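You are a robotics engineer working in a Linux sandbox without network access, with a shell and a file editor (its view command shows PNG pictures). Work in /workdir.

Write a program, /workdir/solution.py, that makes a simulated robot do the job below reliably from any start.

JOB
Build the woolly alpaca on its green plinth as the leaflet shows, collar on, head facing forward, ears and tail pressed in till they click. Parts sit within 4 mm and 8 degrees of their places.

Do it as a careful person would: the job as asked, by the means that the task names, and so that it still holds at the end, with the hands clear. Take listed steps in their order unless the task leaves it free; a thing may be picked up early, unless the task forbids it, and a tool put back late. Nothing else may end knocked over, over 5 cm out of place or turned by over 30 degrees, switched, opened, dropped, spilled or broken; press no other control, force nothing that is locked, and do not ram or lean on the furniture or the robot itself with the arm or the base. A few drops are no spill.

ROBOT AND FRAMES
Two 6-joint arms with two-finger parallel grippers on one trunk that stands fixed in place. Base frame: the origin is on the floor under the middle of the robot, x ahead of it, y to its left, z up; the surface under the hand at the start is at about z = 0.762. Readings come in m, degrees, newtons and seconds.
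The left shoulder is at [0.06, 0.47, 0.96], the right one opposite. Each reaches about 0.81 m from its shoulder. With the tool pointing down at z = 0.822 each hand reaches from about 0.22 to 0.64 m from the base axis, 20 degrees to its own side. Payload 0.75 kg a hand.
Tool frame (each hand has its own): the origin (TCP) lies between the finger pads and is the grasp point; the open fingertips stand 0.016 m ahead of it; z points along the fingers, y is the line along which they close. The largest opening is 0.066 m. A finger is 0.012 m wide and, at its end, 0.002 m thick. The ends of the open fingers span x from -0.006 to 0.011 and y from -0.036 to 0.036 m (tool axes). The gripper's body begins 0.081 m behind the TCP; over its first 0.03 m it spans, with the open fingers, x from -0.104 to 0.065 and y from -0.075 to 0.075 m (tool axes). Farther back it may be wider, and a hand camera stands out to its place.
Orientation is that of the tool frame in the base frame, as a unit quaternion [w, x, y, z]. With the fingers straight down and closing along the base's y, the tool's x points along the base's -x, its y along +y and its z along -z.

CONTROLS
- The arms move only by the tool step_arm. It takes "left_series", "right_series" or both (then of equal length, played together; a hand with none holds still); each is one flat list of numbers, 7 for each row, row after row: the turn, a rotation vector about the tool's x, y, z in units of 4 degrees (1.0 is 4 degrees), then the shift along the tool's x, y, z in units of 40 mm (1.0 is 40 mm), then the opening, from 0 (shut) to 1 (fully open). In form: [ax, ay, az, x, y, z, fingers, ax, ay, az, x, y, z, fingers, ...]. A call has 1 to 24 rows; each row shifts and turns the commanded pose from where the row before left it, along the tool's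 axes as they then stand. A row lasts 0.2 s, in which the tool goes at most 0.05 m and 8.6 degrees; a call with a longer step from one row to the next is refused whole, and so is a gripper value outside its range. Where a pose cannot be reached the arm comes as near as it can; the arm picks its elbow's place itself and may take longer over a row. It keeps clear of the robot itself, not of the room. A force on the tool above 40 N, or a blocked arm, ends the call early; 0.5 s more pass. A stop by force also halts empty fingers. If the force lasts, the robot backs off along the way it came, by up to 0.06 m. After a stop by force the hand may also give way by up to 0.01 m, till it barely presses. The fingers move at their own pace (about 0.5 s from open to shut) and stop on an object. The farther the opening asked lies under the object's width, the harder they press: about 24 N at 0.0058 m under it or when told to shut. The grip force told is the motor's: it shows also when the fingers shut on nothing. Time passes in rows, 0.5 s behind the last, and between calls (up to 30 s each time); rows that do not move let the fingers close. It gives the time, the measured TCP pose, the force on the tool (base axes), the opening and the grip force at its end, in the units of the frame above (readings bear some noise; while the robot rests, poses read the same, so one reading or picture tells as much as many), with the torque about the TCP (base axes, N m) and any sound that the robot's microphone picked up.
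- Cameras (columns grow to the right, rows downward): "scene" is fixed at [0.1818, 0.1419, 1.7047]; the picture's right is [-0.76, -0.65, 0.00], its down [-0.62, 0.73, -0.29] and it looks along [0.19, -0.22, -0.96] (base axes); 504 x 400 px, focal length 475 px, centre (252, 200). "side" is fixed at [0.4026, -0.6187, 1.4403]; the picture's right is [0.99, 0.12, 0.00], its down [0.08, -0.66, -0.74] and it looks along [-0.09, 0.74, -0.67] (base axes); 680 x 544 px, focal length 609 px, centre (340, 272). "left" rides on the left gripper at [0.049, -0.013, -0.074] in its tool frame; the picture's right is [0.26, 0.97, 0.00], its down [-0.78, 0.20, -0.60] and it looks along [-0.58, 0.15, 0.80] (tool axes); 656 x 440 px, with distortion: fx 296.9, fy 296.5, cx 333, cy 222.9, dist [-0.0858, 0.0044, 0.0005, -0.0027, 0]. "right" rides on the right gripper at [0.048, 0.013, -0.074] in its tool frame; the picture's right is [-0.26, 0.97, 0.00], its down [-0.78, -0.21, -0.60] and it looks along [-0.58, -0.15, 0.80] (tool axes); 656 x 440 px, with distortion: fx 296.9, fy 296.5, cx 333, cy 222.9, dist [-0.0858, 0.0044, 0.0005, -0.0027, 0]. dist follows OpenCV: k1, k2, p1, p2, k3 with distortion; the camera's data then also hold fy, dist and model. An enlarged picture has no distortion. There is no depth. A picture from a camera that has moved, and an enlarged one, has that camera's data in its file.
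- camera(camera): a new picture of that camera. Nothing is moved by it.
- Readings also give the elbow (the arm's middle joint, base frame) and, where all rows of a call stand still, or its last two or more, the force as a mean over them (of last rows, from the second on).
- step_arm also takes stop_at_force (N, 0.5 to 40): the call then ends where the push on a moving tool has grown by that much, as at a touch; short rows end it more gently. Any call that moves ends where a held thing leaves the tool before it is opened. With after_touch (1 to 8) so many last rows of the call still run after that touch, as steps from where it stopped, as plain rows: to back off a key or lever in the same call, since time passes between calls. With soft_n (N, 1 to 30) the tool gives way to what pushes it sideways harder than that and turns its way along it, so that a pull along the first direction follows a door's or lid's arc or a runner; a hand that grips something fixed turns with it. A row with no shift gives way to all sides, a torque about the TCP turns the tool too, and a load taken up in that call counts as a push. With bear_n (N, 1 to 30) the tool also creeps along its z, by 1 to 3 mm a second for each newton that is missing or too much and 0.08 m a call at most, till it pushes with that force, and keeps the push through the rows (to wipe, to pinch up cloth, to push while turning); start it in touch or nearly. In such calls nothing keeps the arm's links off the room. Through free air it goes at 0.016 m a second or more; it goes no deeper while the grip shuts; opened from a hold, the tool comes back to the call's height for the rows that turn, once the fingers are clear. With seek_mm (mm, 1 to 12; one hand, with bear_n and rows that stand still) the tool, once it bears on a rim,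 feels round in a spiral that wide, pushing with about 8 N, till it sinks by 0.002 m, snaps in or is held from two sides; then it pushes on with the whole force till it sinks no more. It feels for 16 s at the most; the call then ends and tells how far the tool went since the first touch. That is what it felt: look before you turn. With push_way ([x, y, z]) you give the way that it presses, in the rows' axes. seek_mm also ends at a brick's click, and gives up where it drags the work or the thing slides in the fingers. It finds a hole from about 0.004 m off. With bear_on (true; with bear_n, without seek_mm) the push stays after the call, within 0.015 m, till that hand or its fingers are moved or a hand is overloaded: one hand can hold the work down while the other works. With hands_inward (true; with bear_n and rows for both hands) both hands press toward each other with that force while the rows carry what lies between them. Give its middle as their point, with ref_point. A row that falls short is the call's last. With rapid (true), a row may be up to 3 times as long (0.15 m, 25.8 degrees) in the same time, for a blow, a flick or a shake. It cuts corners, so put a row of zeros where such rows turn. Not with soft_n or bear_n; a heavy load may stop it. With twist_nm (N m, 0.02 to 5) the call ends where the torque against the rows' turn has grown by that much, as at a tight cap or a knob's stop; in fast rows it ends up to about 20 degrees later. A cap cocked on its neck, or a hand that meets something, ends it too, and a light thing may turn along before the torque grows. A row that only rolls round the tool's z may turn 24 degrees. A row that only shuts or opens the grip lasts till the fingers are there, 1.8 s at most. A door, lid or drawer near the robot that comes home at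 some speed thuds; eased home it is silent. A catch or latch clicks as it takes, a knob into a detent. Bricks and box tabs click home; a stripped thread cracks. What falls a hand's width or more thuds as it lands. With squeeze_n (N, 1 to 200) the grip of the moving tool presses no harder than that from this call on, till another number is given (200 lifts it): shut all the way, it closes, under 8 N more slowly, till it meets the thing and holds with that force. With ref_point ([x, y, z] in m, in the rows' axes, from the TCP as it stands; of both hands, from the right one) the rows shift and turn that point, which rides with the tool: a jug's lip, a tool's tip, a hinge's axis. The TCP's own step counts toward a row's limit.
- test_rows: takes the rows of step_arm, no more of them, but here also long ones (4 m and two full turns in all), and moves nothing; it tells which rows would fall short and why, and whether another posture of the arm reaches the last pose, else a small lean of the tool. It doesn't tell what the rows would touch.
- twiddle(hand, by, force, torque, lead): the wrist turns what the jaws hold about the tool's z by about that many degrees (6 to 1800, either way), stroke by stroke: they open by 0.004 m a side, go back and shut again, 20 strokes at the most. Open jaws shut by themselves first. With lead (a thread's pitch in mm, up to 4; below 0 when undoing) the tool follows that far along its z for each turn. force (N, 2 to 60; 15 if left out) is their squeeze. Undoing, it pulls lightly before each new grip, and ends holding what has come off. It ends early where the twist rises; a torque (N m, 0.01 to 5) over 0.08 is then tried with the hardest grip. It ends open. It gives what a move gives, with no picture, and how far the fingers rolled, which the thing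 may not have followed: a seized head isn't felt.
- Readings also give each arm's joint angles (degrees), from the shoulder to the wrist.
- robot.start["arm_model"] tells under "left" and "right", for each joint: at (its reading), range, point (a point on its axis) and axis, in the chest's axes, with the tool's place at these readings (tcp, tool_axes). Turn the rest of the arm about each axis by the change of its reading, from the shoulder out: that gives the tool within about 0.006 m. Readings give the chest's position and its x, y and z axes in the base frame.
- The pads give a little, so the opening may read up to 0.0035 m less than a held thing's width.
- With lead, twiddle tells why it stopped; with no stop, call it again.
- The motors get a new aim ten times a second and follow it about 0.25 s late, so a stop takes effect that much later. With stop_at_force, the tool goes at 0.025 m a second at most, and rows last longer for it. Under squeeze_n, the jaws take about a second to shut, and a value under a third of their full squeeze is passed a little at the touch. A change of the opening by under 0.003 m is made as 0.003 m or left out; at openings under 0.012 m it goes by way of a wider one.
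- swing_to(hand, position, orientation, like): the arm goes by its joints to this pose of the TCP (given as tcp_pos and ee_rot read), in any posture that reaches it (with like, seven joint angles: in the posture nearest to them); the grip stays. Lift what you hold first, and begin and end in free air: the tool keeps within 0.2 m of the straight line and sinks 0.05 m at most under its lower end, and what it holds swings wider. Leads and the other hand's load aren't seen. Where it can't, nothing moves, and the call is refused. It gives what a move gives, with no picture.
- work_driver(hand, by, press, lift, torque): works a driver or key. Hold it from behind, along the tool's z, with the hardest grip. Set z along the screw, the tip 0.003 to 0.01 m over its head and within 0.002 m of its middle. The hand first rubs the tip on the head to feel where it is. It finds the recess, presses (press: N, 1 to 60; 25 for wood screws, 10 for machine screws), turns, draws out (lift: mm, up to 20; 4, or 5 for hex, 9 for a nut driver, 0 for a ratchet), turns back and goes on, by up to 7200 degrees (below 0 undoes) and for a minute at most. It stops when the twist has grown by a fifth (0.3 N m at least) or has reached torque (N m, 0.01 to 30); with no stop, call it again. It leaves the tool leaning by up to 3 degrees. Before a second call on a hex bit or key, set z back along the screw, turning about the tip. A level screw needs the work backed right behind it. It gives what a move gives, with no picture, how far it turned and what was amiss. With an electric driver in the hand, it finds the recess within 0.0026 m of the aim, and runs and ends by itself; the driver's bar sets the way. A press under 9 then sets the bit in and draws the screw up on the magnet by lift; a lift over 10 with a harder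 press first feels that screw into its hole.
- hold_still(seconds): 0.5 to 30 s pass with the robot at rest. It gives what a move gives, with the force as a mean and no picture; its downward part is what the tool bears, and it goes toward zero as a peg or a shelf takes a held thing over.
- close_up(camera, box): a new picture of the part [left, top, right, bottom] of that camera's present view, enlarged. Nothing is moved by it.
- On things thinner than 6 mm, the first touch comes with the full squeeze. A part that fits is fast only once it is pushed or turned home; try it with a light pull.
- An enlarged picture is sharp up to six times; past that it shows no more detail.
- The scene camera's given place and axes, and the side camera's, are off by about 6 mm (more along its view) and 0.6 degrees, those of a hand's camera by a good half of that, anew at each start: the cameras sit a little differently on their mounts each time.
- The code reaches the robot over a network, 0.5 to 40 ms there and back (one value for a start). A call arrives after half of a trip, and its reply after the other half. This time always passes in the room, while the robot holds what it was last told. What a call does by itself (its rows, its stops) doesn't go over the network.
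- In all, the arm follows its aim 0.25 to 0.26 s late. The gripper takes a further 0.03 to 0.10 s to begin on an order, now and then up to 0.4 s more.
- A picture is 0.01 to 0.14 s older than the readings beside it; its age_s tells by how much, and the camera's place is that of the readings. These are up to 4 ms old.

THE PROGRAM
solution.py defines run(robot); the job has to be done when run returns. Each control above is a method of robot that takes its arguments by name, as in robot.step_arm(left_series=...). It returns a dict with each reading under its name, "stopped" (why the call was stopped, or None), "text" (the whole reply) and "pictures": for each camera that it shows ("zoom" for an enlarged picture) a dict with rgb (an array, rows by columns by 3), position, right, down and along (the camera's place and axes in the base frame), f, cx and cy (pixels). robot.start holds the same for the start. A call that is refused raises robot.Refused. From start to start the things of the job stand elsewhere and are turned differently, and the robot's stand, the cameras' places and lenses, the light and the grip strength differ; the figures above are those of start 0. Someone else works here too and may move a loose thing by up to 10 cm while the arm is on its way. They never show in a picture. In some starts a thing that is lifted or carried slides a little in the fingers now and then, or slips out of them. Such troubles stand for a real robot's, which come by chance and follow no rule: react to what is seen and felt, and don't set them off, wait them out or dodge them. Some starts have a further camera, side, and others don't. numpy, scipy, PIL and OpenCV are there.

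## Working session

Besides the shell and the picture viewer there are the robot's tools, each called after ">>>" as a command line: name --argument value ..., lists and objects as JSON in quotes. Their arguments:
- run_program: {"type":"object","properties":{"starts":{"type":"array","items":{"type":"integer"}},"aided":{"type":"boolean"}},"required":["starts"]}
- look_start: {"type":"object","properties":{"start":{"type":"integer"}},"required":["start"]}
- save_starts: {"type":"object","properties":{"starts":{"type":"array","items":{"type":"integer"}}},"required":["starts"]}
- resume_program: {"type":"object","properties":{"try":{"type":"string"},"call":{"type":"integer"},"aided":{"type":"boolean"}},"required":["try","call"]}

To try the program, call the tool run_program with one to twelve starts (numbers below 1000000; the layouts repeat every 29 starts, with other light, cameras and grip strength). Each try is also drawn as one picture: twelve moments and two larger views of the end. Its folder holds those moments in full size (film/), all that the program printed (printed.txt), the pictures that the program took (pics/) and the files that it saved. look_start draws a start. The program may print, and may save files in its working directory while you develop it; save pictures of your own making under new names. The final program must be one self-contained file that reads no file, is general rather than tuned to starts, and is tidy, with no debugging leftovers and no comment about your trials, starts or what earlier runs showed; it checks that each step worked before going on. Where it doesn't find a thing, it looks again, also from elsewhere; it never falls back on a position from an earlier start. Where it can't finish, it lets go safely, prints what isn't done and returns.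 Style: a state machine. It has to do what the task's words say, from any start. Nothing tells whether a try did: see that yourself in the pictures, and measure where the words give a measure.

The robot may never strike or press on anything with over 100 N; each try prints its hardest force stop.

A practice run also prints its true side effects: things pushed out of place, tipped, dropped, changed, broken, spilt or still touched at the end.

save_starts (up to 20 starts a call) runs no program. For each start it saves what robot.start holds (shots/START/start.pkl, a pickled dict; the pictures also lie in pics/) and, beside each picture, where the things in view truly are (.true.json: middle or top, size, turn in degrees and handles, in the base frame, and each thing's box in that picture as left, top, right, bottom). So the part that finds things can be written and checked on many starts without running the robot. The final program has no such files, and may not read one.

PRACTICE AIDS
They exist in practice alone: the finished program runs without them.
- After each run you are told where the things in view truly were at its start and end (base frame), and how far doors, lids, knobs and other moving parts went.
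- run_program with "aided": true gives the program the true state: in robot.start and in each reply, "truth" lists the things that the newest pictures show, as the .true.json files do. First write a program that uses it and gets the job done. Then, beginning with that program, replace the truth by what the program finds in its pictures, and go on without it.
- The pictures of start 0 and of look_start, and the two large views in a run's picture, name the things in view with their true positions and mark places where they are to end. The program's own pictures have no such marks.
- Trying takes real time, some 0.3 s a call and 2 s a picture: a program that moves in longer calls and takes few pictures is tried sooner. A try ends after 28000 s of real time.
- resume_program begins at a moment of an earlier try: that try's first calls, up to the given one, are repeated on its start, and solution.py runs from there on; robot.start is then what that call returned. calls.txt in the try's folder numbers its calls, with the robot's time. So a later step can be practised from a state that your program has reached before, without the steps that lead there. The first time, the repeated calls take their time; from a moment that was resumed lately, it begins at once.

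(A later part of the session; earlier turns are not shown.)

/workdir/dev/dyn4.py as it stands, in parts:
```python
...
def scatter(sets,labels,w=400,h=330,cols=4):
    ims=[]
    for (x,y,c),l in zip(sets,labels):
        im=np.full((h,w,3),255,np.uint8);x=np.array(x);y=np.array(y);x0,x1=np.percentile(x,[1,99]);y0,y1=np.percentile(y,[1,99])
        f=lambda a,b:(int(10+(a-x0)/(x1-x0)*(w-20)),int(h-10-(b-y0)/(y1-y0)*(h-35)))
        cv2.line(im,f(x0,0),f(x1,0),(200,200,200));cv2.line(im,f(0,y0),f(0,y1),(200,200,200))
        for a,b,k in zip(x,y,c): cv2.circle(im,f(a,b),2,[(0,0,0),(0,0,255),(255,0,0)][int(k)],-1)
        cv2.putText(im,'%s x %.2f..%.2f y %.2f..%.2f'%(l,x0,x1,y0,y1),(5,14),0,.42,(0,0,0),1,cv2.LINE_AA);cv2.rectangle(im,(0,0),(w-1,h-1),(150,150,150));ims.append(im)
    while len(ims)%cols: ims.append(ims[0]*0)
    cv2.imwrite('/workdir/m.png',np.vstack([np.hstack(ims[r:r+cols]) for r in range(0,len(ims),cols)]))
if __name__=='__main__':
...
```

>>> run_program --starts '[4,19]' --aided true

```text
start 4: the program ran to its end; ended at 760 s after 856 calls; force stops 0; side effects: none; picture: runs/014_start4/film.png
truly, at the start (base frame, m): alpaca plinth middle [0.422, 0.017, 0.773], turned 76.0 degrees; alpaca leg middle [0.363, 0.185, 0.811], turned -89.0 degrees; alpaca leg middle [0.417, 0.186, 0.811], turned -89.0 degrees; alpaca leg middle [0.364, 0.137, 0.811], turned -89.0 degrees; alpaca leg middle [0.418, 0.138, 0.811], turned -89.0 degrees; alpaca body middle [0.275, 0.139, 0.786], turned 105.0 degrees; alpaca neck middle [0.381, -0.103, 0.803], turned -170.0 degrees; beaded collar middle [0.532, -0.059, 0.767], turned -83.0 degrees; alpaca head middle [0.299, 0.005, 0.778], turned -88.0 degrees; alpaca ear middle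 [0.496, 0.14, 0.768], turned -161.0 degrees; alpaca ear middle [0.27, -0.214, 0.768], turned 90.0 degrees; pompom tail middle [0.291, -0.101, 0.771], turned -149.0 degrees; parts rack middle [0.415, -0.2, 0.774], turned -90.0 degrees; leg rack middle [0.391, 0.162, 0.774], turned -89.0 degrees; woolly alpaca leaflet middle [0.686, -0.013, 0.895], turned -92.0 degrees; folder middle [0.345, 0.479, 0.81], turned -88.0 degrees
truly, at the end (base frame, m): alpaca plinth middle [0.422, 0.017, 0.773], turned 76.0 degrees; alpaca leg middle [0.445, 0.053, 0.809], turned -91.0 degrees; alpaca leg middle [0.419, 0.059, 0.809], turned -93.0 degrees; alpaca leg middle [0.425, -0.025, 0.809], turned -102.0 degrees; alpaca leg middle [0.399, -0.018, 0.809], turned 46.0 degrees; alpaca body middle [0.422, 0.017, 0.86], turned 75.0 degrees; alpaca neck middle [0.432, 0.056, 0.91], turned 75.0 degrees; beaded collar middle [0.432, 0.056, 0.887], turned -56.0 degrees; alpaca head middle [0.435, 0.068, 0.954], turned 75.0 degrees; alpaca ear middle [0.441, 0.051, 0.98], turned 118.0 degrees; alpaca ear middle [0.422, 0.056, 0.98], turned 153.0 degrees; pompom tail middle [0.41, -0.027, 0.89], turned -130.0 degrees; folder middle [0.345, 0.479, 0.81], turned -88.0 degrees; folder middle [0.345, 0.483, 0.8], turned -93.0 degrees; folder middle [0.345, 0.501, 0.79], turned -85.0 degrees; folder middle [0.345, 0.491, 0.778], turned -92.0 degrees

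start 19: the program ran to its end; ended at 727 s after 772 calls; force stops 0; side effects: none; picture: runs/014_start19/film.png
truly, at the start (base frame, m): alpaca plinth middle [0.456, 0.014, 0.773], turned 78.0 degrees; alpaca leg middle [0.364, 0.208, 0.811], turned -67.0 degrees; alpaca leg middle [0.413, 0.229, 0.811], turned -67.0 degrees; alpaca leg middle [0.382, 0.164, 0.811], turned -67.0 degrees; alpaca leg middle [0.432, 0.185, 0.811], turned -67.0 degrees; alpaca body middle [0.299, 0.055, 0.786], turned -169.0 degrees; alpaca neck middle [0.247, -0.026, 0.803], turned -88.0 degrees; beaded collar middle [0.294, -0.202, 0.767], turned -53.0 degrees; alpaca head middle [0.312, -0.12, 0.778], turned -79.0 degrees; alpaca ear middle [0.489, -0.138, 0.768], turned 74.0 degrees; alpaca ear middle [0.503, -0.188, 0.768], turned -83.0 degrees; pompom tail middle [0.528, -0.237, 0.771], turned -14.0 degrees; parts rack middle [0.415, -0.2, 0.774], turned -90.0 degrees; leg rack middle [0.398, 0.196, 0.774], turned -67.0 degrees; woolly alpaca leaflet middle [0.681, -0.026, 0.895], turned -84.0 degrees; folder middle [0.345, 0.479, 0.81], turned -88.0 degrees
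truly, at the end (base frame, m): alpaca plinth middle [0.456, 0.018, 0.773], turned 73.0 degrees; alpaca leg middle [0.481, 0.053, 0.809], turned 152.0 degrees; alpaca leg middle [0.456, 0.06, 0.809], turned -72.0 degrees; alpaca leg middle [0.457, -0.024, 0.809], turned 130.0 degrees; alpaca leg middle [0.432, -0.016, 0.809], turned 149.0 degrees; alpaca body middle [0.457, 0.018, 0.86], turned 73.0 degrees; alpaca neck middle [0.469, 0.056, 0.91], turned 162.0 degrees; beaded collar middle [0.469, 0.056, 0.887], turned -85.0 degrees; alpaca head middle [0.472, 0.067, 0.954], turned 73.0 degrees; alpaca ear middle [0.459, 0.056, 0.98], turned -169.0 degrees; alpaca ear middle [0.477, 0.05, 0.98], turned -155.0 degrees; pompom tail middle [0.443, -0.026, 0.89], turned -137.0 degrees; folder middle [0.345, 0.479, 0.81], turned -88.0 degrees; folder middle [0.345, 0.483, 0.8], turned -93.0 degrees; folder middle [0.345, 0.501, 0.79], turned -85.0 degrees; folder middle [0.345, 0.491, 0.778], turned -92.0 degrees
```

View /workdir/runs/014_start4/film.png

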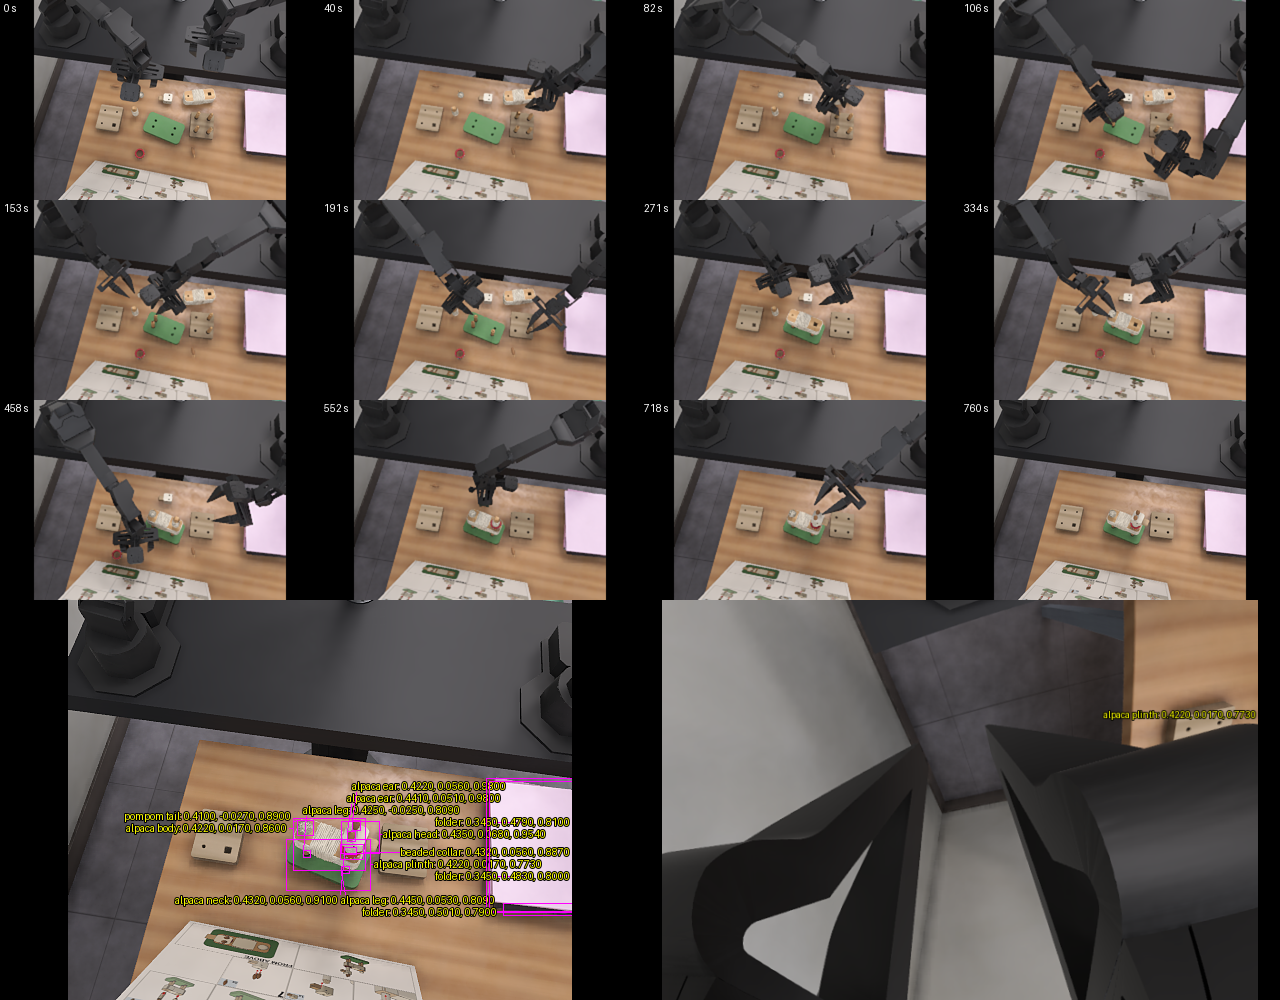

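```bash
cd /workdir; cp solution.py dev/backup_014.py; for s in 4 19; do echo START $s; grep -E "PLAN|RESULT|REPLY|HALT|CRASH|END|SURVEY|RECOVER|locate|REFUSED|INSPECT" runs/014_start$s/trace.txt | cut -c1-150; done
```

```text
START 4
[0] == SURVEY
[15] locate plinth 1 0.98 True [419.   7. 762.] tilt 0
[15] locate body 1 0.94 True [271. 129. 795.] tilt 0
[15] locate leg rack 1 0.95 True [390. 154. 762.] tilt 0
[15] locate parts rack 1 0.95 True [ 418. -207.  762.] tilt 0
[15] locate head 1 0.95 True [300.   5. 781.] tilt 0
[15] locate leaflet 1 0.98 True [594. -19. 762.] tilt 0
[15] locate collar 1 0.94 True [535. -64. 767.] tilt 0
[15] locate neck 1 0.90 True [ 384. -109.  812.] tilt 0
[15] locate tail 3 0.59 True [ 308. -103.  774.] tilt 58
[15] locate ear 3 0.80 True [ 274. -219.  768.] tilt 83
[15] locate ear 3 0.71 True [494. 134. 772.] tilt 80
[41] PLAN leg right to leg [-40. -13.  22.] tilt 30 open 36 w 14 0.7s
[85] RESULT leg True [-0.   0.1 -0.4] 0.10 click False misses 0
[85] PLAN leg left to leg [-40.  13.  22.] tilt 30 open 36 w 14 0.7s
[127] RESULT leg True [-0.1 -0.2 -0.4] 0.21 click False misses 0
[127] PLAN leg left to leg [ 40. -13.  22.] tilt 60 open 36 w 14 0.4s
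[165] RESULT leg True [ 0.4  0.  -0.6] 0.30 click False misses 0
[165] PLAN leg left to leg [40. 13. 22.] tilt 60 open 36 w 14 0.3s
[210] RESULT leg True [ 0.4 -0.1 -0. ] 1.08 click False misses 0
[210] PLAN body left to body [ 0.  0. 77.] tilt 15 open 66 w 50 7.0s
[243] RESULT body True [ 0.1 -0.4 -0.6] 0.92 click False misses 0
[243] PLAN tail right to tail [-46.   0.  44.] tilt 68 open 47 w 25 0.1s
[246] PLAN tail right to tail [-46.   0.  44.] tilt 82 open 47 w 25 0.1s
[293] REPLY snap None
[305] RESULT tail False [-0.1  0.3 -0.4] 1.01 click False misses 1
[305] PLAN tail right to tail [-46.   0.  44.] tilt 68 open 39 w 25 0.9s
[327] RESULT tail False [0.  0.  1.5] 1.81 click False misses 0
[327] PLAN tail right to tail [-46.   0.  44.] tilt 68 open 47 w 25 0.2s
[352] RESULT tail True [-0.1 -0.   0.3] 1.92 click False misses 0
[352] PLAN neck right to neck [40.  0. 44.] tilt 38 open 46 w 24 0.5s
[510] RESULT neck True [-0.1  0.1  0.4] 0.71 click False misses 8
[510] PLAN collar right to collar [40.  0. 44.] tilt 23 open 60 w 38 0.2s
[519] == RECOVER
[523] == SURVEY
[538] locate collar 1 0.93 True [ 551. -144.  767.] tilt 0
[538] PLAN collar right to collar [40.  0. 44.] tilt 23 open 60 w 38 0.2s
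[568] PLAN collar right to collar [40.  0. 44.] tilt 23 open 60 w 38 0.4s
[616] RESULT collar True [ 0.1  0.2 -0. ] 0.18 click False misses 0
[616] PLAN head left to head [ 0.  0. 56.] tilt 8 open 56 w 34 0.2s
[656] RESULT head True [ 0.9 -0.1 -0.3] 0.66 click False misses 0
[656] PLAN ear left to ear [ -5. -10.  32.] tilt 75 open 34 w 12 1.3s
[696] REPLY snap None
[705] RESULT ear False [0.2 0.3 0.6] 0.36 click False misses 0
[705] PLAN ear left to ear [ -5. -10.  32.] tilt 75 open 34 w 12 0.1s
[728] RESULT ear False [-0.  -0.1  0.6] 0.84 click False misses 0
[728] PLAN ear left to ear [ -5. -10.  32.] tilt 75 open 34 w 12 0.1s
[750] RESULT ear True [-0.  -0.1  0.7] 0.62 click False misses 0
[750] PLAN ear right to ear [-5. 10. 32.] tilt 68 open 34 w 12 0.1s
[800] REPLY snap None
[808] RESULT ear False [ 0.1 -0.3  0.5] 0.47 click False misses 0
[808] PLAN ear left to ear [-5. 10. 32.] tilt 75 open 34 w 12 0.4s
[828] RESULT ear False [ 0.2 -0.1  0.5] 0.64 click False misses 0
[828] PLAN ear left to ear [-5. 10. 32.] tilt 75 open 34 w 12 0.4s
[850] RESULT ear True [ 0.3 -0.1  0.6] 0.84 click False misses 0
[850] == INSPECT
[856] END wall 1021.21 cpu 74.95 clock 759.90 MB 221
START 19
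[0] == SURVEY
[16] locate plinth 1 0.98 True [443.  -0. 762.] tilt 0
[16] locate body 1 0.94 True [287.  42. 795.] tilt 0
[16] locate leg rack 1 0.89 True [387. 181. 762.] tilt 0
[16] locate parts rack 1 0.93 True [ 403. -215.  762.] tilt 0
[16] locate head 1 0.94 True [ 299. -127.  781.] tilt 0
[16] locate leaflet 1 0.99 True [575. -52. 762.] tilt 0
[16] locate collar 1 0.94 True [ 281. -216.  767.] tilt 0
[16] locate neck 1 0.91 True [235. -40. 812.] tilt 0
[16] locate tail 3 0.64 True [ 508. -250.  774.] tilt 72
[16] locate ear 3 0.80 True [ 491. -206.  768.] tilt 79
[16] locate ear 3 0.77 True [ 479. -150.  768.] tilt 85
[42] PLAN leg left to leg [-40. -13.  22.] tilt 38 open 36 w 14 0.6s
[85] RESULT leg True [-0.1 -0.1 -0.6] 0.21 click False misses 0
[85] PLAN leg left to leg [-40.  13.  22.] tilt 30 open 36 w 14 0.7s
[142] RESULT leg True [ 0.1  0.1 -0.4] 0.27 click False misses 1
[142] PLAN leg left to leg [ 40. -13.  22.] tilt 30 open 36 w 14 0.2s
[181] RESULT leg True [-0.1 -0.4 -0.7] 0.25 click False misses 0
[181] PLAN leg left to leg [40. 13. 22.] tilt 60 open 36 w 14 0.1s
[223] RESULT leg True [ 0.3 -0.4 -0.5] 0.31 click False misses 0
[223] PLAN body left to body [ 0.  0. 77.] tilt 23 open 66 w 50 4.7s
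[268] RESULT body True [-0.1 -0.4 -0.6] 0.24 click False misses 0
[268] PLAN tail right to tail [-46.   0.  44.] tilt 68 open 47 w 25 0.2s
[304] REPLY snap None
[316] RESULT tail False [ 2.2 -1.6 -1.1] 3.53 click False misses 0
[316] PLAN tail right to tail [-46.   0.  44.] tilt 68 open 39 w 25 1.1s
[339] RESULT tail False [0.2 0.2 0.6] 1.04 click False misses 0
[339] PLAN tail right to tail [-46.   0.  44.] tilt 68 open 47 w 25 1.0s
[373] RESULT tail False [ 2.   2.8 -0.2] 2.56 click False misses 0
[373] PLAN tail right to tail [-46.   0.  44.] tilt 68 open 39 w 25 1.4s
[396] RESULT tail True [0.5 1.1 0.4] 0.77 click False misses 0
[396] PLAN neck right to neck [40.  0. 44.] tilt 38 open 46 w 24 0.3s
[446] RESULT neck True [-0.1 -0.2  0.2] 0.22 click False misses 0
[446] PLAN collar right to table [350.  60. 762.] tilt 15 open 60 w 38 2.2s
[473] PLAN collar left to collar [40.  0. 44.] tilt 23 open 60 w 38 1.4s
[518] RESULT collar True [-0.4 -0.6  0.1] 0.73 click False misses 0
[518] PLAN head right to head [ 0.  0. 56.] tilt 38 open 56 w 34 0.1s
[566] RESULT head True [ 0.9 -0.1 -0.4] 0.76 click False misses 0
[566] PLAN ear right to ear [ -5. -10.  32.] tilt 52 open 26 w 12 0.7s
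[619] RESULT ear False [0.3 0.2 1.5] 0.69 click False misses 0
[619] PLAN ear left to ear [ -5. -10.  32.] tilt 75 open 34 w 12 0.1s
[641] REPLY snap None
[648] RESULT ear False [ 0.  -0.1  0.2] 0.81 click False misses 0
[648] PLAN ear left to ear [ -5. -10.  32.] tilt 75 open 34 w 12 0.1s
[671] RESULT ear True [ 0.1 -0.1  0.5] 0.54 click False misses 0
[671] PLAN ear right to ear [-5. 10. 32.] tilt 90 open 34 w 12 0.2s
[709] REPLY snap None
[717] RESULT ear False [ 0.3 -0.2  0.6] 0.63 click False misses 0
[717] PLAN ear left to ear [-5. 10. 32.] tilt 75 open 34 w 12 0.4s
[739] RESULT ear False [ 0.2 -0.1  0.7] 0.85 click False misses 0
[739] PLAN ear left to ear [-5. 10. 32.] tilt 75 open 34 w 12 0.3s
[766] RESULT ear True [ 0.1 -0.   0.6] 0.83 click False misses 0
[766] == INSPECT
[772] END wall 920.75 cpu 65.33 clock 727.10 MB 195
```

```bash
cd /workdir; awk -F'[][]' '$2>=243 && $2<=305' runs/014_start4/trace.txt | cut -c1-170
```

```text
[243] study [242, 243] *plinth=0.86 *body=0.86 ear=0.31 [ 0.2 -0.1  0.   0.   0.   0. ] [ 0.7 -0.1 -0.6 -0.  -0.9  0.3] 0.4s
[243] RESULT body True [ 0.1 -0.4 -0.6] 0.92 click False misses 0
[243] == CHOOSE
[243] PLAN tail right to tail [-46.   0.  44.] tilt 68 open 47 w 25 0.1s
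[243] == REACH
[244] travel right [ 60.  22. 114. -25.  27.  51.] err [ 0.   0.1  0.1 -0.4 -0.1  0.7] 0.2s
[245] study [245] *tail=0.71 [-10.   -0.2   5.9 -18.9  15.3  -3.8] 0.4s
[246] == CHOOSE
[246] PLAN tail right to tail [-46.   0.  44.] tilt 82 open 47 w 25 0.1s
[246] == REACH
[247] travel right [ 59.  24. 109. -10.  36.  35.] err [ 0.1 -0.1  0.1 -0.3 -0.1  0.3] 0.0s
[248] study [248] *tail=0.83 [-0.2  0.2 -0.9  4.6 -2.1  1.9] 0.2s
[249]   n None [ -0.8   0.  -12. ] -> [ 0.5  0.4 -0.3  0.4 -0.1  0.1] F [ 2.  3. -2.]
[250]   n None [ 0.5  0.4 -9.7] -> [0.5 0.5 0.1 0.1 0.  0.1] F [0. 1. 2.]
[250] settle True 2 [ -0.8   0.  -21.4] -> [0.5 0.5 0.1 0.1 0.  0.1]
[251] study [251] *tail=0.78 [-1.6 -0.6  2.6 -4.7  3.4 -1.6] 0.3s
[252]   n None [-0.7 -0.5 -4.7] -> [-0.7  0.2 -0.1 -0.3  0.2 -0.1] F [-1. -2.  1.]
[252] settle True 1 [-0.7 -0.5 -4.7] -> [-0.7  0.2 -0.1 -0.3  0.2 -0.1]
[253]   n 0 [-0.7  0.2 -4. ] -> [-0.1 -0.2 -0.9 -0.2 -0.3  0. ] F [-1. -1.  1.]
[254]   n 0 [-0.1 -0.2 -3.1] -> [-0.3 -0.8 -0.6 -0.2 -0.4  0.1] F [-1. -2.  1.]
[254] settle True 2 [-0.7  0.2 -6.1] -> [-0.3 -0.8 -0.6 -0.2 -0.4  0.1]
[254] == TAKE
[255] grip 0.00 22.00
[256]   n 0 [0. 0. 5.] -> [ 0.1  1.   1.4 -0.   0.1 -0. ] F [ 2.  4. -2.] h -102.6
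[257]   n 0 [0.1 1.  2.4] -> [ 0.  -0.1  0.7 -0.3  0.2  0. ] F [ 1.  3. -3.] h -101.0
[259] study [259] *tail=0.80 [-0.1  1.1  2.6  1.6  3.1 -3.1] 0.0s
[259] == CARRY
[260] travel left [52. 13. 90.  8. 45. -8.] err [-0.   0.1 -0.3 -0.1 -0.  -0.2] 0.0s
[261] travel right [ 56.  28. 118.  21. -50. -17.] err [-0.1 -0.1  0.   0.1  0.3 -0.2] 0.1s
[261] == ALIGN
[263] study [262, 263] *tail=0.75 [ 0.  0. -0.  0. -0. -0.] [ 0.2  0.7  0.4 -1.   0.1  1.6] 0.6s
[264]   n None [ -0.5   0.9 -12. ] -> [ 0.3 -0.5 -0.9  0.   0.1 -0.3] F [-2. -3.  1.] h 22.1
[265]   n None [ 0.3 -0.5 -4.1] -> [-0.1  0.3  1.  -0.2  0.1 -0. ] F [-0. -1.  2.] h 17.0
[265] settle True 2 [ -0.5   0.9 -15.2] -> [-0.1  0.3  1.  -0.2  0.1 -0. ]
[267] study [266, 267] *tail=0.73 [-0.  0.  0.  0. -0.  0.] [ -0.   -0.2   0.3   1.8  -0.7 -20.1] 0.4s
[268] == CARRY
[269] travel right [ 54.  27. 118.  14. -48. -13.] err [-0.1  0.1 -0.   0.  -0.3  0.2] 0.0s
[269] == ALIGN
[271] study [270, 271] *tail=0.71 [ 0.1  0.  -0.   0.  -0.   0. ] [-0.1  0.1 -0.1 -1.6  0.8  1.3] 0.6s
[272]   n None [ -0.1   0.8 -12. ] -> [-1.   0.9 -0.8 -0.  -0.1  0.2] F [-0. -2.  2.] h 21.2
[273]   n None [-1.   0.9 -3.2] -> [-0.1  0.1 -0.5 -0.1  0.3 -0.1] F [-1. -0.  2.] h 18.5
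[273] settle True 2 [ -0.1   0.8 -14.4] -> [-0.1  0.1 -0.5 -0.1  0.3 -0.1]
[275] study [274, 275] *tail=0.74 [-0. -0.  0.  0. -0. -0.] [ 0.4  0.1  0.5  0.6 -0.7  0.7] 0.6s
[276]   n None [ 0.5  0.1 -4.7] -> [-0.3  0.7  0.3  0.2 -0.3 -0.1] F [-1. -3.  1.] h 13.7
[277]   n None [-0.3  0.7  0.3] -> [ 0.3 -0.2  0.6  0.4 -0.1 -0.4] F [ 1.  2. -3.] h 13.4
[277] settle True 2 [ 0.5  0.1 -4.7] -> [ 0.3 -0.2  0.6  0.4 -0.1 -0.4]
[277] == INSERT
[278]   n 0.00 [ 0.3 -0.2 -2.2] -> [-0.2 -0.1 -1.8 -0.3  0.1 -0.3] F [ 0. -0.  2.] h 13.0
[279]   n 0.80 [-0.2 -0.1 -2.2] -> [ 0.1  0.3 -0.3  0.  -0.3 -0.1] F [ 1.  2. -1.] h 11.2
[280]   n 0.00 [ 0.1  0.3 -2.2] -> [-0.3  0.2 -1.6 -0.1 -0.   0. ] F [-1. -3.  2.] h 10.6
[281]   n 0.00 [-0.3  0.2 -2.2] -> [-0.3  0.3 -2.2 -0.1 -0.   0.1] F [ 1.  2. -1.] h 10.6
[282]   n 0.80 [-0.3  0.3 -2.2] -> [ 0.1  0.8 -0.3  0.3 -0.5  0.2] F [ 1.  0. -1.] h 8.7
[283]   n 0.00 [ 0.1  0.8 -2.2] -> [-0.3  0.  -1.3 -0.2  0.3 -0.5] F [1. 0. 2.] h 7.9
[284]   n 0.00 [-0.3  0.  -2.2] -> [-0.1  0.4 -0.3  0.2 -0.  -0.3] F [-0. -0. -2.] h 6.0
[285]   n 0.00 [-0.1  0.4 -4. ] -> [-0.3 -0.1 -1.   0.2  0.  -0.3] F [-1. -2.  2.] h 3.0
[286]   n 0.00 [-0.3 -0.1 -4. ] -> [-0.2 -0.4 -3.1 -0.2 -0.1 -0.4] F [ 0. -1.  3.] h 2.1
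[287]   n 0.00 [-0.2 -0.4 -3.1] -> [-0.3 -0.4 -3.1 -0.2 -0.  -0.4] F [-0. -2.  4.] h 2.1
[288]   n 0.80 [-0.3 -0.4 -3.1] -> [-0.5 -0.4 -3.1 -0.4  0.1 -0.4] F [-0. -2.  4.] h 2.1
[289]   n 1.60 [-0.5 -0.4 -3.1] -> [-0.6 -0.4 -2.9  0.2 -0.1 -0.4] F [-1. -1.  3.] h 1.9
[289] == PRESS
[290]   n 5 [-0.6 -0.4 -1. ] -> [-0.5  0.1 -0.8  0.3 -0.1  0.3] F [1. 1. 7.] h 1.7
[291]   n 9 [-0.5  0.1 -1. ] -> [-0.3  0.2 -1.   0.4 -0.4  0.3] F [1. 0. 9.] h 1.7
[292]   n 13 [-0.3  0.2 -1. ] -> [-0.3  0.4 -0.9  0.6 -0.5  0.4] F [ 1.  1. 12.] h 1.5
[293] REPLY snap None
[293]   n 17 [-0.3  0.4 -1. ] -> [-0.5  0.5  0.   0.1 -0.3  0.5] F [-0. -0. 18.] h 0.5
[294]   n 21 [-0.5  0.5 -1. ] -> [-0.7  0.7 -1.   0.4 -0.6  0.2] F [ 1.  1. 21.] h 0.5
[295]   n 25 [-0.7  0.7 -1. ] -> [-0.9  0.8 -0.9  0.2 -0.5  0.3] F [-0. -1. 27.] h 0.4
[296]   n 29 [-0.9  0.8 -1. ] -> [-0.9  0.8 -0.9  0.2 -0.4  0. ] F [ 0. -0. 32.] h 0.3
[297]   n 32 [-0.9  0.8 -1. ] -> [-1.1  1.2 -1.1  0.2 -0.3  0.2] F [ 0. -1. 32.] h 0.4
[298]   n 0 [-1.1  1.2  0. ] -> [-0.4  0.2 -0.2  0.2 -0.1 -0.2] F [-2. -2.  0.] h 0.6
[298] == RELEASE
[299] grip 34.60 34.00
[300]   n 0 [0. 0. 7.] -> [-0.5 -0.4  0.7 -0.3  0.2  0. ] F [ 2.  3. -4.]
[301]   n 0 [-0.5 -0.4  7. ] -> [-0.9 -0.1  0.4 -0.3  0.1  0.2] F [ 4.  2. -4.]
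[302]   n 0 [-0.9 -0.1  1.1] -> [-0.9  0.4  0.3 -0.  -0.1  0.4] F [ 3.  2. -3.]
[303] == CHECK
[305] study [304, 305] *tail=0.54 [-0.3  0.  -0.   0.  -0.  -0.5] [-0.8  0.  -0.4  0.5  0.9 -0.6] 0.5s
[305] RESULT tail False [-0.1  0.3 -0.4] 1.01 click False misses 1
[305] == CHOOSE
[305] PLAN tail right to tail [-46.   0.  44.] tilt 68 open 39 w 25 0.9s
[305] == REACH
```

```bash
cd /workdir; awk -F'[][]' '$2>=352 && $2<=425' runs/014_start4/trace.txt | cut -c1-170
```

```text
[352] study [352] *tail=0.54 [ 0.3  0.   0.  -0.   0.   0. ] [ 0.7 -0.3  0.3  1.2  1.5 -0. ] 0.2s
[352] RESULT tail True [-0.1 -0.   0.3] 1.92 click False misses 0
[352] == CHOOSE
[352] PLAN neck right to neck [40.  0. 44.] tilt 38 open 46 w 24 0.5s
[352] == REACH
[353] travel right [  34.   40.   71.   37.   86. -121.] err [ 0.  -0.  -0.1 -0.  -0.1 -0.1] 0.2s
[354] study [354] *neck=0.74 [ 0.4 -0.5  0.1 -0.  -0.   2.6] 0.5s
[355]   n None [ -0.3  -0.9 -12. ] -> [-1.2  0.7 -0.5  0.   0.1  0.1] F [-4. -3.  1.]
[356]   n None [ -1.2   0.7 -12. ] -> [ 0.3  0.1 -0.6 -0.3 -0.3 -0.2] F [1. 1. 1.]
[357]   n None [  0.3   0.1 -12. ] -> [ 0.9  0.4 -0.8 -0.3 -0.2 -0.1] F [1. 1. 2.]
[358]   n None [  0.9   0.4 -12. ] -> [ 0.8  0.3 -1.4 -0.2 -0.3  0.1] F [ 0. -0.  0.]
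[359]   n None [ 0.8  0.3 -9.5] -> [ 0.5 -0.  -1.  -0.3 -0.2  0. ] F [0. 0. 2.]
[359] settle True 5 [ -0.3  -0.9 -54.1] -> [ 0.5 -0.  -1.  -0.3 -0.2  0. ]
[360] study [360] *neck=0.83 [-0.1 -0.   0.   0.   0.   0.2] 0.0s
[361]   n None [ 0.7  0.1 -7. ] -> [ 0.7 -0.1 -0.5 -0.2 -0.2  0.1] F [ 1. -0.  2.]
[361] settle True 1 [ 0.7  0.1 -7. ] -> [ 0.7 -0.1 -0.5 -0.2 -0.2  0.1]
[362]   n 0 [ 0.7 -0.1 -4. ] -> [-0.2 -0.3 -0.3 -0.1 -0.2  0.2] F [-4. -2.  1.]
[363]   n 0 [-0.2 -0.3 -2.8] -> [-0.  -0.  -0.1 -0.2 -0.1  0.2] F [0. 0. 2.]
[363] settle True 2 [ 0.7 -0.1 -6.5] -> [-0.  -0.  -0.1 -0.2 -0.1  0.2]
[363] == TAKE
[364] grip 0.00 21.60
[365]   n 0 [0. 0. 5.] -> [ 0.7  0.3  0.8 -0.  -0.2  0.1] F [ 6.  2. -2.] h -102.3
[366]   n 0 [0.7 0.3 1.8] -> [ 0.1 -0.1 -0.7 -0.2  0.1  0.1] F [ 4.  2. -2.] h -99.8
[368] study [368] *neck=0.83 [-0.1 -0.  -1.2  0.9  0.4 -0.3] 0.1s
[368] == CARRY
[369] travel left [ 30.   4. 114.  53.  39. -77.] err [ 0.  -0.1 -0.   0.1  0.  -0.1] 0.0s
[370] travel right [ 59.  40.  57. -20.  52.  36.] err [ 0.1 -0.4  0.5  0.  -0.3  0.1] 0.1s
[370] == ALIGN
[372] study [371, 372] *neck=0.80 [ 0.   0.1 -0.  -0.   0.  -0. ] [ 0.1  0.  -0.4 -0.4  0.6 -0.3] 0.1s
[373]   n None [  2.    0.2 -12. ] -> [ 0.6  0.  -0.3  0.2 -0.1 -0.1] F [0. 1. 1.] h 22.5
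[374]   n None [ 0.6  0.  -2.5] -> [-0.3  0.1 -0.4  0.2  0.  -0. ] F [0. 1. 2.] h 20.4
[374] settle True 2 [  2.    0.2 -14.2] -> [-0.3  0.1 -0.4  0.2  0.  -0. ]
[376] study [375, 376] *neck=0.81 [-0.  0. -0. -0.  0. -0.] [-0.   0.  -0.  -0.   0.2  0.1] 0.1s
[377]   n None [ 0.2  0.1 -4.4] -> [-0.2 -0.5 -0.3  0.1 -0.2 -0.2] F [0. 0. 2.] h 16.3
[377] settle True 1 [ 0.2  0.1 -4.4] -> [-0.2 -0.5 -0.3  0.1 -0.2 -0.2]
[377] == INSERT
[378]   n 0.00 [-0.2 -0.5 -2.2] -> [-0.  -0.  -0.4  0.2 -0.3 -0.1] F [-1.  0.  1.] h 14.5
[379]   n 0.00 [-0.  -0.  -2.2] -> [ 0.2 -0.   0.2  0.3 -0.4 -0.2] F [-0.  0.  1.] h 12.1
[380]   n 0.00 [ 0.2 -0.  -2.2] -> [-0.6 -0.2 -1.4 -0.4 -0.1 -0.3] F [ 3.  6. -1.] h 11.3
[381]   n 0.00 [-0.6 -0.2 -2.2] -> [-1.2 -0.4 -2.1 -0.4  0.1 -0.3] F [-1. -2.  3.] h 11.2
[382]   n 0.80 [-1.2 -0.4 -2.2] -> [-0.9 -0.3 -2.1 -0.8  0.3 -0.7] F [4. 6. 0.] h 11.1
[383]   n 1.60 [-0.9 -0.3 -2.2] -> [-1.2 -0.3 -2.3 -0.4  0.1 -0.1] F [-3. -5.  3.] h 11.3
[384]   n 0 [-1.2 -0.3  6.7] -> [ 0.1 -1.   1.9 -0.  -0.3 -0.5] F [ 1.  1. -2.] h 16.1
[384] settle True 1 [-1.2 -0.3  6.7] -> [ 0.1 -1.   1.9 -0.  -0.3 -0.5]
[384] == ALIGN
[386] study [385, 386] *neck=0.79 [-0. -0. -0. -0.  0. -0.] [ 0.1 -0.2 -0.3 -0.1  0.2  0.1] 0.1s
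[387]   n None [ 0.8 -1.   3.7] -> [-0.4  0.6  3.9  0.1 -0.4 -0.2] F [ 4.  8. -0.] h 16.1
[388]   n None [-0.4  0.6  3.9] -> [ 0.4 -0.5  1.8 -0.3 -0.4 -0.6] F [ 4.  6. -1.] h 18.2
[388] settle True 2 [ 0.8 -1.   3.7] -> [ 0.4 -0.5  1.8 -0.3 -0.4 -0.6]
[390] study [389, 390] *neck=0.80 [-0. -0.  0. -0. -0. -0.] [-0.   0.1  0.1  0.  -0.   0.2] 0.1s
[391]   n None [ 0.7 -0.8 -2.6] -> [-0.7  0.1 -1.6  0.1 -0.4 -0.2] F [-3. -6. -1.] h 17.6
[392]   n None [-0.7  0.1 -1.6] -> [ 0.1  0.5  0.4  0.  -0.4 -0.5] F [4. 7. 0.] h 15.6
[392] settle True 2 [ 0.7 -0.8 -2.6] -> [ 0.1  0.5  0.4  0.  -0.4 -0.5]
[392] == INSERT
[393]   n 0.00 [ 0.1  0.5 -2.2] -> [ 0.  -0.8 -2.2 -0.3 -0.3 -0.6] F [-2. -4.  0.] h 15.6
[394]   n 0.80 [ 0.  -0.8 -2.2] -> [ 0.3 -0.5 -0.5 -0.1 -0.5 -0.7] F [-1. -4.  1.] h 13.8
[395]   n 0.00 [ 0.3 -0.5 -2.2] -> [ 0.2  0.3 -0.2  0.  -0.2 -0. ] F [-0.  1.  1.] h 11.8
[396]   n 0.00 [ 0.2  0.3 -2.2] -> [ 0.1 -0.1 -2.  -0.1 -0.2  0. ] F [-2. -4.  1.] h 11.6
[397]   n 0.80 [ 0.1 -0.1 -2.2] -> [-0.4 -0.  -1.9  0.1 -0.3  0.1] F [-2. -3.  2.] h 11.3
[398]   n 1.60 [-0.4 -0.  -2.2] -> [-1.6 -1.4 -1.9 -0.2  0.2 -0.1] F [2. 4. 9.] h 11.0
[399]   n 0 [-1.6 -1.4  7. ] -> [ 0.4  1.6 -1.3  0.  -0.2 -0. ] F [ 2.  3. -2.] h 19.3
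[400]   n 0 [ 0.4  1.6 -1.3] -> [ 0.2  0.  -2.7 -0.4 -0.  -0.1] F [-1. -3.  1.] h 20.7
[400] settle True 2 [-1.6 -1.4  7. ] -> [ 0.2  0.  -2.7 -0.4 -0.  -0.1]
[400] == ALIGN
[402] study [401, 402] *neck=0.81 [-0. -0.  0. -0. -0. -0.] [ 0.1 -0.1  0.1 -0.3  0.2  0.1] 0.1s
[402] settle True 0 [ 0.8 -0.1 -0.5] -> [ 0.8 -0.1 -0.5 -0.1 -0.2 -0.3]
[404] study [403, 404] *neck=0.81 [-0. -0. -0. -0.  0. -0.] [ 0.  -0.1 -0.  -0.   0.1  0.1] 0.1s
[405]   n None [ 0.7  0.1 -4.2] -> [ 0.3  0.   0.4 -0.4 -0.2 -0.4] F [-0. -0.  1.] h 15.6
[405] settle True 1 [ 0.7  0.1 -4.2] -> [ 0.3  0.   0.4 -0.4 -0.2 -0.4]
[405] == INSERT
[406]   n 0.00 [ 0.3  0.  -2.2] -> [ 0.7  1.   0.4  0.1 -0.5 -0.3] F [-3. -5. -1.] h 12.9
[407]   n 0.00 [ 0.7  1.  -2.2] -> [ 0.7  0.7 -1.6  0.1 -0.5 -0.3] F [-2. -3.  0.] h 12.3
[408]   n 0.00 [ 0.7  0.7 -2.2] -> [ 0.2  0.4 -1.7  0.  -0.4 -0.4] F [-2. -4.  1.] h 11.8
[409]   n 0.80 [ 0.2  0.4 -2.2] -> [-0.4  0.4 -1.5  0.1 -0.3 -0.4] F [-2. -4.  2.] h 11.1
[410]   n 0.00 [-0.4  0.4 -2.2] -> [-1.5 -1.5 -1.9 -0.5 -0.1 -0.6] F [2. 2. 7.] h 10.9
[411]   n 0.80 [-1.5 -1.5 -2.2] -> [-0.6 -0.  -2.4 -0.6 -0.1 -0.6] F [5. 6. 1.] h 11.1
[412]   n 1.60 [-0.6 -0.  -2.2] -> [-1.1  0.3 -2.2 -0.1  0.1 -0. ] F [-3. -5.  2.] h 11.0
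[413]   n 0 [-1.1  0.3  7. ] -> [ 0.3  0.8  1.5  0.3 -0.3  0.1] F [ 2.  2. -3.] h 16.5
[413] settle True 1 [-1.1  0.3  7. ] -> [ 0.3  0.8  1.5  0.3 -0.3  0.1]
[413] == ALIGN
[415] study [414, 415] *neck=0.77 [ 0.  0. -0. -0.  0. -0.] [ 0.  -0.2 -0.2  0.2  0.  -0.3] 0.3s
[416]   n None [0.5 0.5 3.2] -> [-0.6 -1.  -1.7 -0.4  0.2 -0. ] F [ 3.  4. -2.] h 21.7
[417]   n None [-0.6 -1.  -1.7] -> [ 0.3  1.4  1.7  0.1 -0.  -0.1] F [ 4.  7. -0.] h 18.3
[418]   n None [0.3 1.4 1.7] -> [-0.  -0.3 -0.7 -0.5  0.2  0. ] F [ 1.  3. -2.] h 20.7
[418] settle True 3 [0.5 0.5 3.2] -> [-0.  -0.3 -0.7 -0.5  0.2  0. ]
[420] study [419, 420] *neck=0.82 [-0.  0. -0. -0.  0. -0.] [ 0.1  0.2  0.  -0.  -0.   0.1] 0.1s
[421]   n None [ 0.2 -0.6 -4.6] -> [-0.2  0.2 -1.4 -0.1  0.   0. ] F [-2. -3.  0.] h 17.4
[422]   n None [-0.2  0.2 -1.4] -> [-0.3  0.3  0.5 -0.1  0.   0.1] F [3. 5. 1.] h 15.5
[422] settle True 2 [ 0.2 -0.6 -4.6] -> [-0.3  0.3  0.5 -0.1  0.   0.1]
[422] == INSERT
[423]   n 0.00 [-0.3  0.3 -2.2] -> [-0.1  0.8  1.  -0.  -0.2  0.3] F [1. 0. 1.] h 12.3
[424]   n 0.00 [-0.1  0.8 -2.2] -> [-0.8  0.5 -0.9  0.   0.1  0.2] F [ 0. -1.  3.] h 11.0
[425]   n 0.00 [-0.8  0.5 -2.2] -> [-1.  -0.4 -2.3 -0.3  0.4 -0.3] F [4. 6. 0.] h 11.1
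```

```bash
cd /workdir; awk -F'[][]' '$2>=486 && $2<=570' runs/014_start4/trace.txt | cut -c1-170
```

```text
[486]   n None [ 0.5 -0.2 -5.7] -> [ 0.9  0.4 -1.5 -0.1 -0.4 -0.3] F [0. 0. 1.] h 17.5
[487]   n None [ 0.9  0.4 -1.5] -> [ 0.5  0.1 -0.8  0.1 -0.5 -0.2] F [-4. -5. -1.] h 16.8
[487] settle True 2 [ 0.5 -0.2 -5.7] -> [ 0.5  0.1 -0.8  0.1 -0.5 -0.2]
[487] == INSERT
[488]   n 0.00 [ 0.5  0.1 -2.2] -> [-0.4 -0.4 -1.5 -0.1 -0.3 -0.1] F [4. 7. 0.] h 16.1
[489]   n 0.00 [-0.4 -0.4 -2.2] -> [-0.1  0.8  2.   0.3 -0.4  0.1] F [-3. -5.  1.] h 11.9
[490]   n 0.00 [-0.1  0.8 -2.2] -> [-0.2  0.3 -1.5  0.2 -0.4  0. ] F [0. 0. 2.] h 11.2
[491]   n 0.00 [-0.2  0.3 -2.2] -> [-0.5 -0.3 -2.2  0.1 -0.4 -0. ] F [ 0. -0.  2.] h 11.2
[492]   n 0.80 [-0.5 -0.3 -2.2] -> [-1.4 -1.3 -1.9 -0.2 -0.1 -0.2] F [-0.  2.  6.] h 10.9
[493]   n 1.60 [-1.4 -1.3 -2.2] -> [-1.  -0.8 -2.1 -0.1 -0.2 -0.2] F [2. 5. 0.] h 10.8
[494]   n 0 [-1.  -0.8  7.2] -> [-0.6  0.1  0.7 -0.1 -0.2 -0.1] F [ 1.  2. -3.] h 17.3
[494] settle True 1 [-1.  -0.8  7.2] -> [-0.6  0.1  0.7 -0.1 -0.2 -0.1]
[494] == ALIGN
[496] study [495, 496] *neck=0.80 [ 0. -0. -0. -0.  0. -0.] [ 0.1 -0.1  0.  -0.   0.  -0. ] 0.1s
[497]   n None [-0.2 -0.1  2.4] -> [-0.3 -0.3  0.4 -0.4 -0.1 -0.1] F [4. 8. 0.] h 19.6
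[497] settle True 1 [-0.2 -0.1  2.4] -> [-0.3 -0.3  0.4 -0.4 -0.1 -0.1]
[499] study [498, 499] *neck=0.80 [ 0.  0.  0. -0.  0. -0.] [ 0.  -0.   0.1  0.  -0.  -0. ] 0.1s
[500]   n None [ 0.1 -0.2 -3.8] -> [-0.3  0.3  0.4 -0.  -0.4  0.1] F [-2. -4.  1.] h 15.6
[500] settle True 1 [ 0.1 -0.2 -3.8] -> [-0.3  0.3  0.4 -0.  -0.4  0.1]
[500] == INSERT
[501]   n 0.00 [-0.3  0.3 -2.2] -> [-0.   0.2  1.7 -0.2 -0.5  0.1] F [-2. -4.  1.] h 11.7
[502]   n 0.00 [-0.   0.2 -2.2] -> [-0.2  0.3 -1.8  0.  -0.3 -0.3] F [-0. -1.  2.] h 11.3
[503]   n 0.80 [-0.2  0.3 -2.2] -> [-0.8 -0.5 -2.  -0.2 -0.2 -0.4] F [0. 0. 6.] h 11.1
[504]   n 1.60 [-0.8 -0.5 -2.2] -> [-0.6 -0.4 -2.2 -0.2 -0.3 -0.5] F [4. 4. 1.] h 11.1
[504] == RELEASE
[505] grip 34.10 34.00
[506]   n 0 [0. 0. 7.] -> [-0.9  0.1 -0.2  0.2  0.   0.2] F [-0.  2. -3.]
[507]   n 0 [-0.9  0.1  6.8] -> [-0.5 -0.2 -3.3 -0.1  0.2  0. ] F [ 4.  5. -1.]
[508] == CHECK
[510] study [509, 510] *neck=0.85 [-0.2  0.4  0.  -0.  -0.  -0.1] [-0.1  0.2  0.4  0.3  0.6  0.5] 0.1s
[510] RESULT neck True [-0.1  0.1  0.4] 0.71 click False misses 8
[510] == CHOOSE
[510] PLAN collar right to collar [40.  0. 44.] tilt 23 open 60 w 38 0.2s
[510] == REACH
[511] travel right [ 43.  49.  54. -11.  59.  33.] err [-0.1  0.3 -0.4 -0.  -0.   0.1] 0.1s
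[512] study [512] *collar=0.97 [ 0.   0.1 -0.   0.  -0.  -0. ] 0.0s
[513]   n None [ -1.8   0.2 -12. ] -> [-1.2  0.1 -0.5 -0.1 -0.1  0. ] F [1. 0. 2.]
[514]   n None [ -1.2   0.1 -12. ] -> [-1.  -0.2 -0.4 -0.2 -0.1  0. ] F [ 0. -0.  2.]
[515]   n None [ -1.   -0.2 -12. ] -> [ 0.1 -0.9 -0.7 -0.2 -0.3 -0.5] F [0. 0. 1.]
[516]   n None [  0.1  -0.9 -12. ] -> [ 0.8  0.1 -0.5 -0.4 -0.2 -0.1] F [1. 0. 1.]
[517]   n None [  0.8   0.1 -12. ] -> [ 1.1 -0.  -0.7 -0.2 -0.4 -0.2] F [-4. -4.  1.]
[518]   n None [ 1.1 -0.  -7.8] -> [ 0.6  0.4 -0.3 -0.3 -0.1 -0.2] F [-1. -0.  2.]
[518] settle True 6 [ -1.8   0.2 -65.1] -> [ 0.6  0.4 -0.3 -0.3 -0.1 -0.2]
[519] study [519] *collar=0.04 [0. 0. 0. 0. 0. 0.] 0.3s
[519] == RECOVER
[520]   n 0 [0. 0. 6.] -> [ 0.5  0.3  1.  -0.  -0.1  0.1] F [ 4.  3. -2.]
[521]   n 0 [0.5 0.3 6. ] -> [ 1.   0.9  2.2  0.1 -0.2  0.2] F [ 4.  4. -2.]
[522]   n 0 [1.  0.9 3.2] -> [-1.7 -2.  -4.2 -0.4  0.4 -0.2] F [ 3.  3. -2.]
[523] == SURVEY
[538] study [538] *plinth=0.95 *leg rack=0.97 *parts rack=0.90 *head=0.89 *collar=0.04 *ear=0.78 *ear=0.78 [-0.7  0.  -1.2  3.7 -7.5 -2.8] [-0.6  0.2 -1.5  7.6  9.3 -0.5]
[538] locate collar 1 0.93 True [ 551. -144.  767.] tilt 0
[538] == CHOOSE
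[538] PLAN collar right to collar [40.  0. 44.] tilt 23 open 60 w 38 0.2s
[538] == REACH
[539] travel right [33. 43. 76. -0. 40.  4.] err [ 0.3 -0.4  0.4  0.1  0.1  0. ] 0.0s
[540] study [540] *collar=0.96 [-0.2  0.1  0.   0.  -0.   0. ] 0.0s
[541]   n None [  2.8  -1.4 -12. ] -> [ 0.4  0.3 -0.7  0.4  0.2  0.3] F [-4. -2.  1.]
[542]   n None [  0.4   0.3 -11.6] -> [ 0.8 -0.5  0.3  0.2  0.1  0.2] F [0. 0. 2.]
[542] settle True 2 [  2.8  -1.4 -22.9] -> [ 0.8 -0.5  0.3  0.2  0.1  0.2]
[543] study [543] *collar=0.98 [-0.  -0.1  0.  -0.  -0.   0.1] 0.0s
[544]   n None [ 0.9 -0.7 -5.5] -> [-0.4 -1.6 -1.6  0.1  0.4  0.1] F [-2. -2.  2.]
[545]   n None [-0.4 -1.6 -1.6] -> [-0.7  1.2  0.8 -0.2 -0.1  0.2] F [-1. -1.  0.]
[546]   n None [-0.7  1.2  0.8] -> [ 0.8  0.4  0.8  0.1 -0.2  0.1] F [-1. -2. -1.]
[546] settle True 3 [ 0.9 -0.7 -5.5] -> [ 0.8  0.4  0.8  0.1 -0.2  0.1]
[547]   n 0 [ 0.8  0.4 -4. ] -> [-0.6 -1.  -1.2 -0.1  0.2  0. ] F [-2. -2.  1.]
[548]   n 0 [-0.6 -1.  -2.4] -> [-0.3 -0.6  0.2  0.2 -0.3  0.1] F [-2. -2.  2.]
[548] settle True 2 [ 0.8  0.4 -5.2] -> [-0.3 -0.6  0.2  0.2 -0.3  0.1]
[548] == TAKE
[549] grip 0.00 35.60
[550]   n 0 [0. 0. 5.] -> [ 0.3  0.1  1.8 -0.  -0.1 -0. ] F [ 4.  2. -3.] h -117.4
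[551]   n 0 [0.3 0.1 2.8] -> [-0.6 -0.1  0.3  0.1 -0.1 -0. ] F [-0.  1. -2.] h -114.9
[553] study [553] *collar=0.96 [ 0.4  0.2 -0.2  0.3 -0.6  0.1] 0.0s
[553] == CARRY
[554] travel right [39. 40. 73.  5. 46. -9.] err [-0.1 -0.   0.   0.2  0.  -0.1] 0.0s
[554] == ALIGN
[555] study [555] *collar=0.97 [ 0.1  0.  -0.1 -0.1 -0.1 -0. ] 0.0s
[556]   n None [  0.   0. -12.] -> [ 0.8  0.8 -0.4  0.2 -0.1 -0. ] F [-0. -0.  2.] h 54.3
[557]   n None [  0.8   0.8 -12. ] -> [ 0.6  0.6 -0.2  0.3 -0.2  0. ] F [-0. -1.  2.] h 42.5
[558]   n None [  0.6   0.6 -12. ] -> [ 0.2  0.5  0.9  0.3 -0.1 -0.1] F [-0.  0.  1.] h 29.6
[559]   n None [  0.2   0.5 -12. ] -> [ 0.1  0.4  0.9  0.3 -0.  -0.1] F [0. 0. 1.] h 16.7
[560]   n None [  0.1   0.4 -12. ] -> [0.9 0.9 0.3 0.1 0.1 0. ] F [-1.  0.  1.] h 4.5
[561]   n None [ 0.9  0.9 -0.5] -> [ 0.1  0.1 -0.2  0.1  0.   0.1] F [-4. -3.  1.] h 4.2
[561] settle True 6 [  0.    0.  -61.9] -> [ 0.1  0.1 -0.2  0.1  0.   0.1]
[561] == INSERT
[562]   n 0.00 [ 0.1  0.1 -2.2] -> [-1.7 -1.6 -1.9 -0.4  0.6  0.1] F [-1. -1.  1.] h 3.8
[563]   n 0.80 [-1.7 -1.6 -2.2] -> [0.4 0.3 1.7 0.  0.1 0.1] F [-1.  0.  7.] h -0.1
[563] == RELEASE
[564] grip 48.00 47.60
[565]   n 0 [0. 0. 7.] -> [ 0.2  0.7 -0.   0.2 -0.1  0.1] F [ 4.  4. -2.]
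[566]   n 0 [0.2 0.7 7. ] -> [-0.5 -0.1 -0.8  0.1 -0.1  0.1] F [ 0.  0. -3.]
[567] == CHECK
[568] study [568] *collar=0.96 [-0.7 -0.2 -0.  -0.   0.  -0. ] 0.0s
[568] == CHOOSE
[568] PLAN collar right to collar [40.  0. 44.] tilt 23 open 60 w 38 0.4s
[568] == REACH
[569] travel right [ 36.  41.  74.  14.  46. -32.] err [-0.1  0.2  0.1  0.  -0.4  0.2] 0.0s
[570] study [570] *collar=0.97 [ 0.1  0.1  0.   0.  -0.  -0.1] 0.0s
```

```bash
cd /workdir; cat > dev/sh.py <<'E'
import sys,glob,cv2,numpy as np,os
def sheet(ims,cols,w=500,h=400,out='/workdir/m.png',labels=None):
    T=[]
    for k,i in enumerate(ims):
        s=min(w/i.shape[1],h/i.shape[0]);i=cv2.resize(i,None,fx=s,fy=s,interpolation=cv2.INTER_AREA if s<1 else cv2.INTER_CUBIC)[:h,:w]
        t=np.zeros((h,w,3),np.uint8);t[:i.shape[0],:i.shape[1]]=i
        if labels: cv2.putText(t,str(labels[k]),(3,13),0,0.5,(0,255,255),1,cv2.LINE_AA)
        T.append(t)
    while len(T)%cols:T.append(T[0]*0)
    cv2.imwrite(out,np.vstack([np.hstack(T[r:r+cols]) for r in range(0,len(T),cols)]))
# usage: sh.py 014_start4:375,376 014_start19:...
ims=[];L=[]
for a in sys.argv[1:]:
    d,ns=a.split(':');r,s=d.split('_')
    for n in ns.split(','):
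        ims.append(cv2.imread(f'/workdir/runs/{int(r):03d}_start{s}/ov/{int(n):04d}.jpg'));L.append(s+':'+n)
c=1 if len(ims)==1 else 2 if len(ims)<=4 else 3
w={1:1100,2:656,3:500}[c]
sheet(ims,c,w,int(w*.68),labels=L)
E
python3 dev/sh.py 14_4:375,376,403,404
```

```text
(no output)
```

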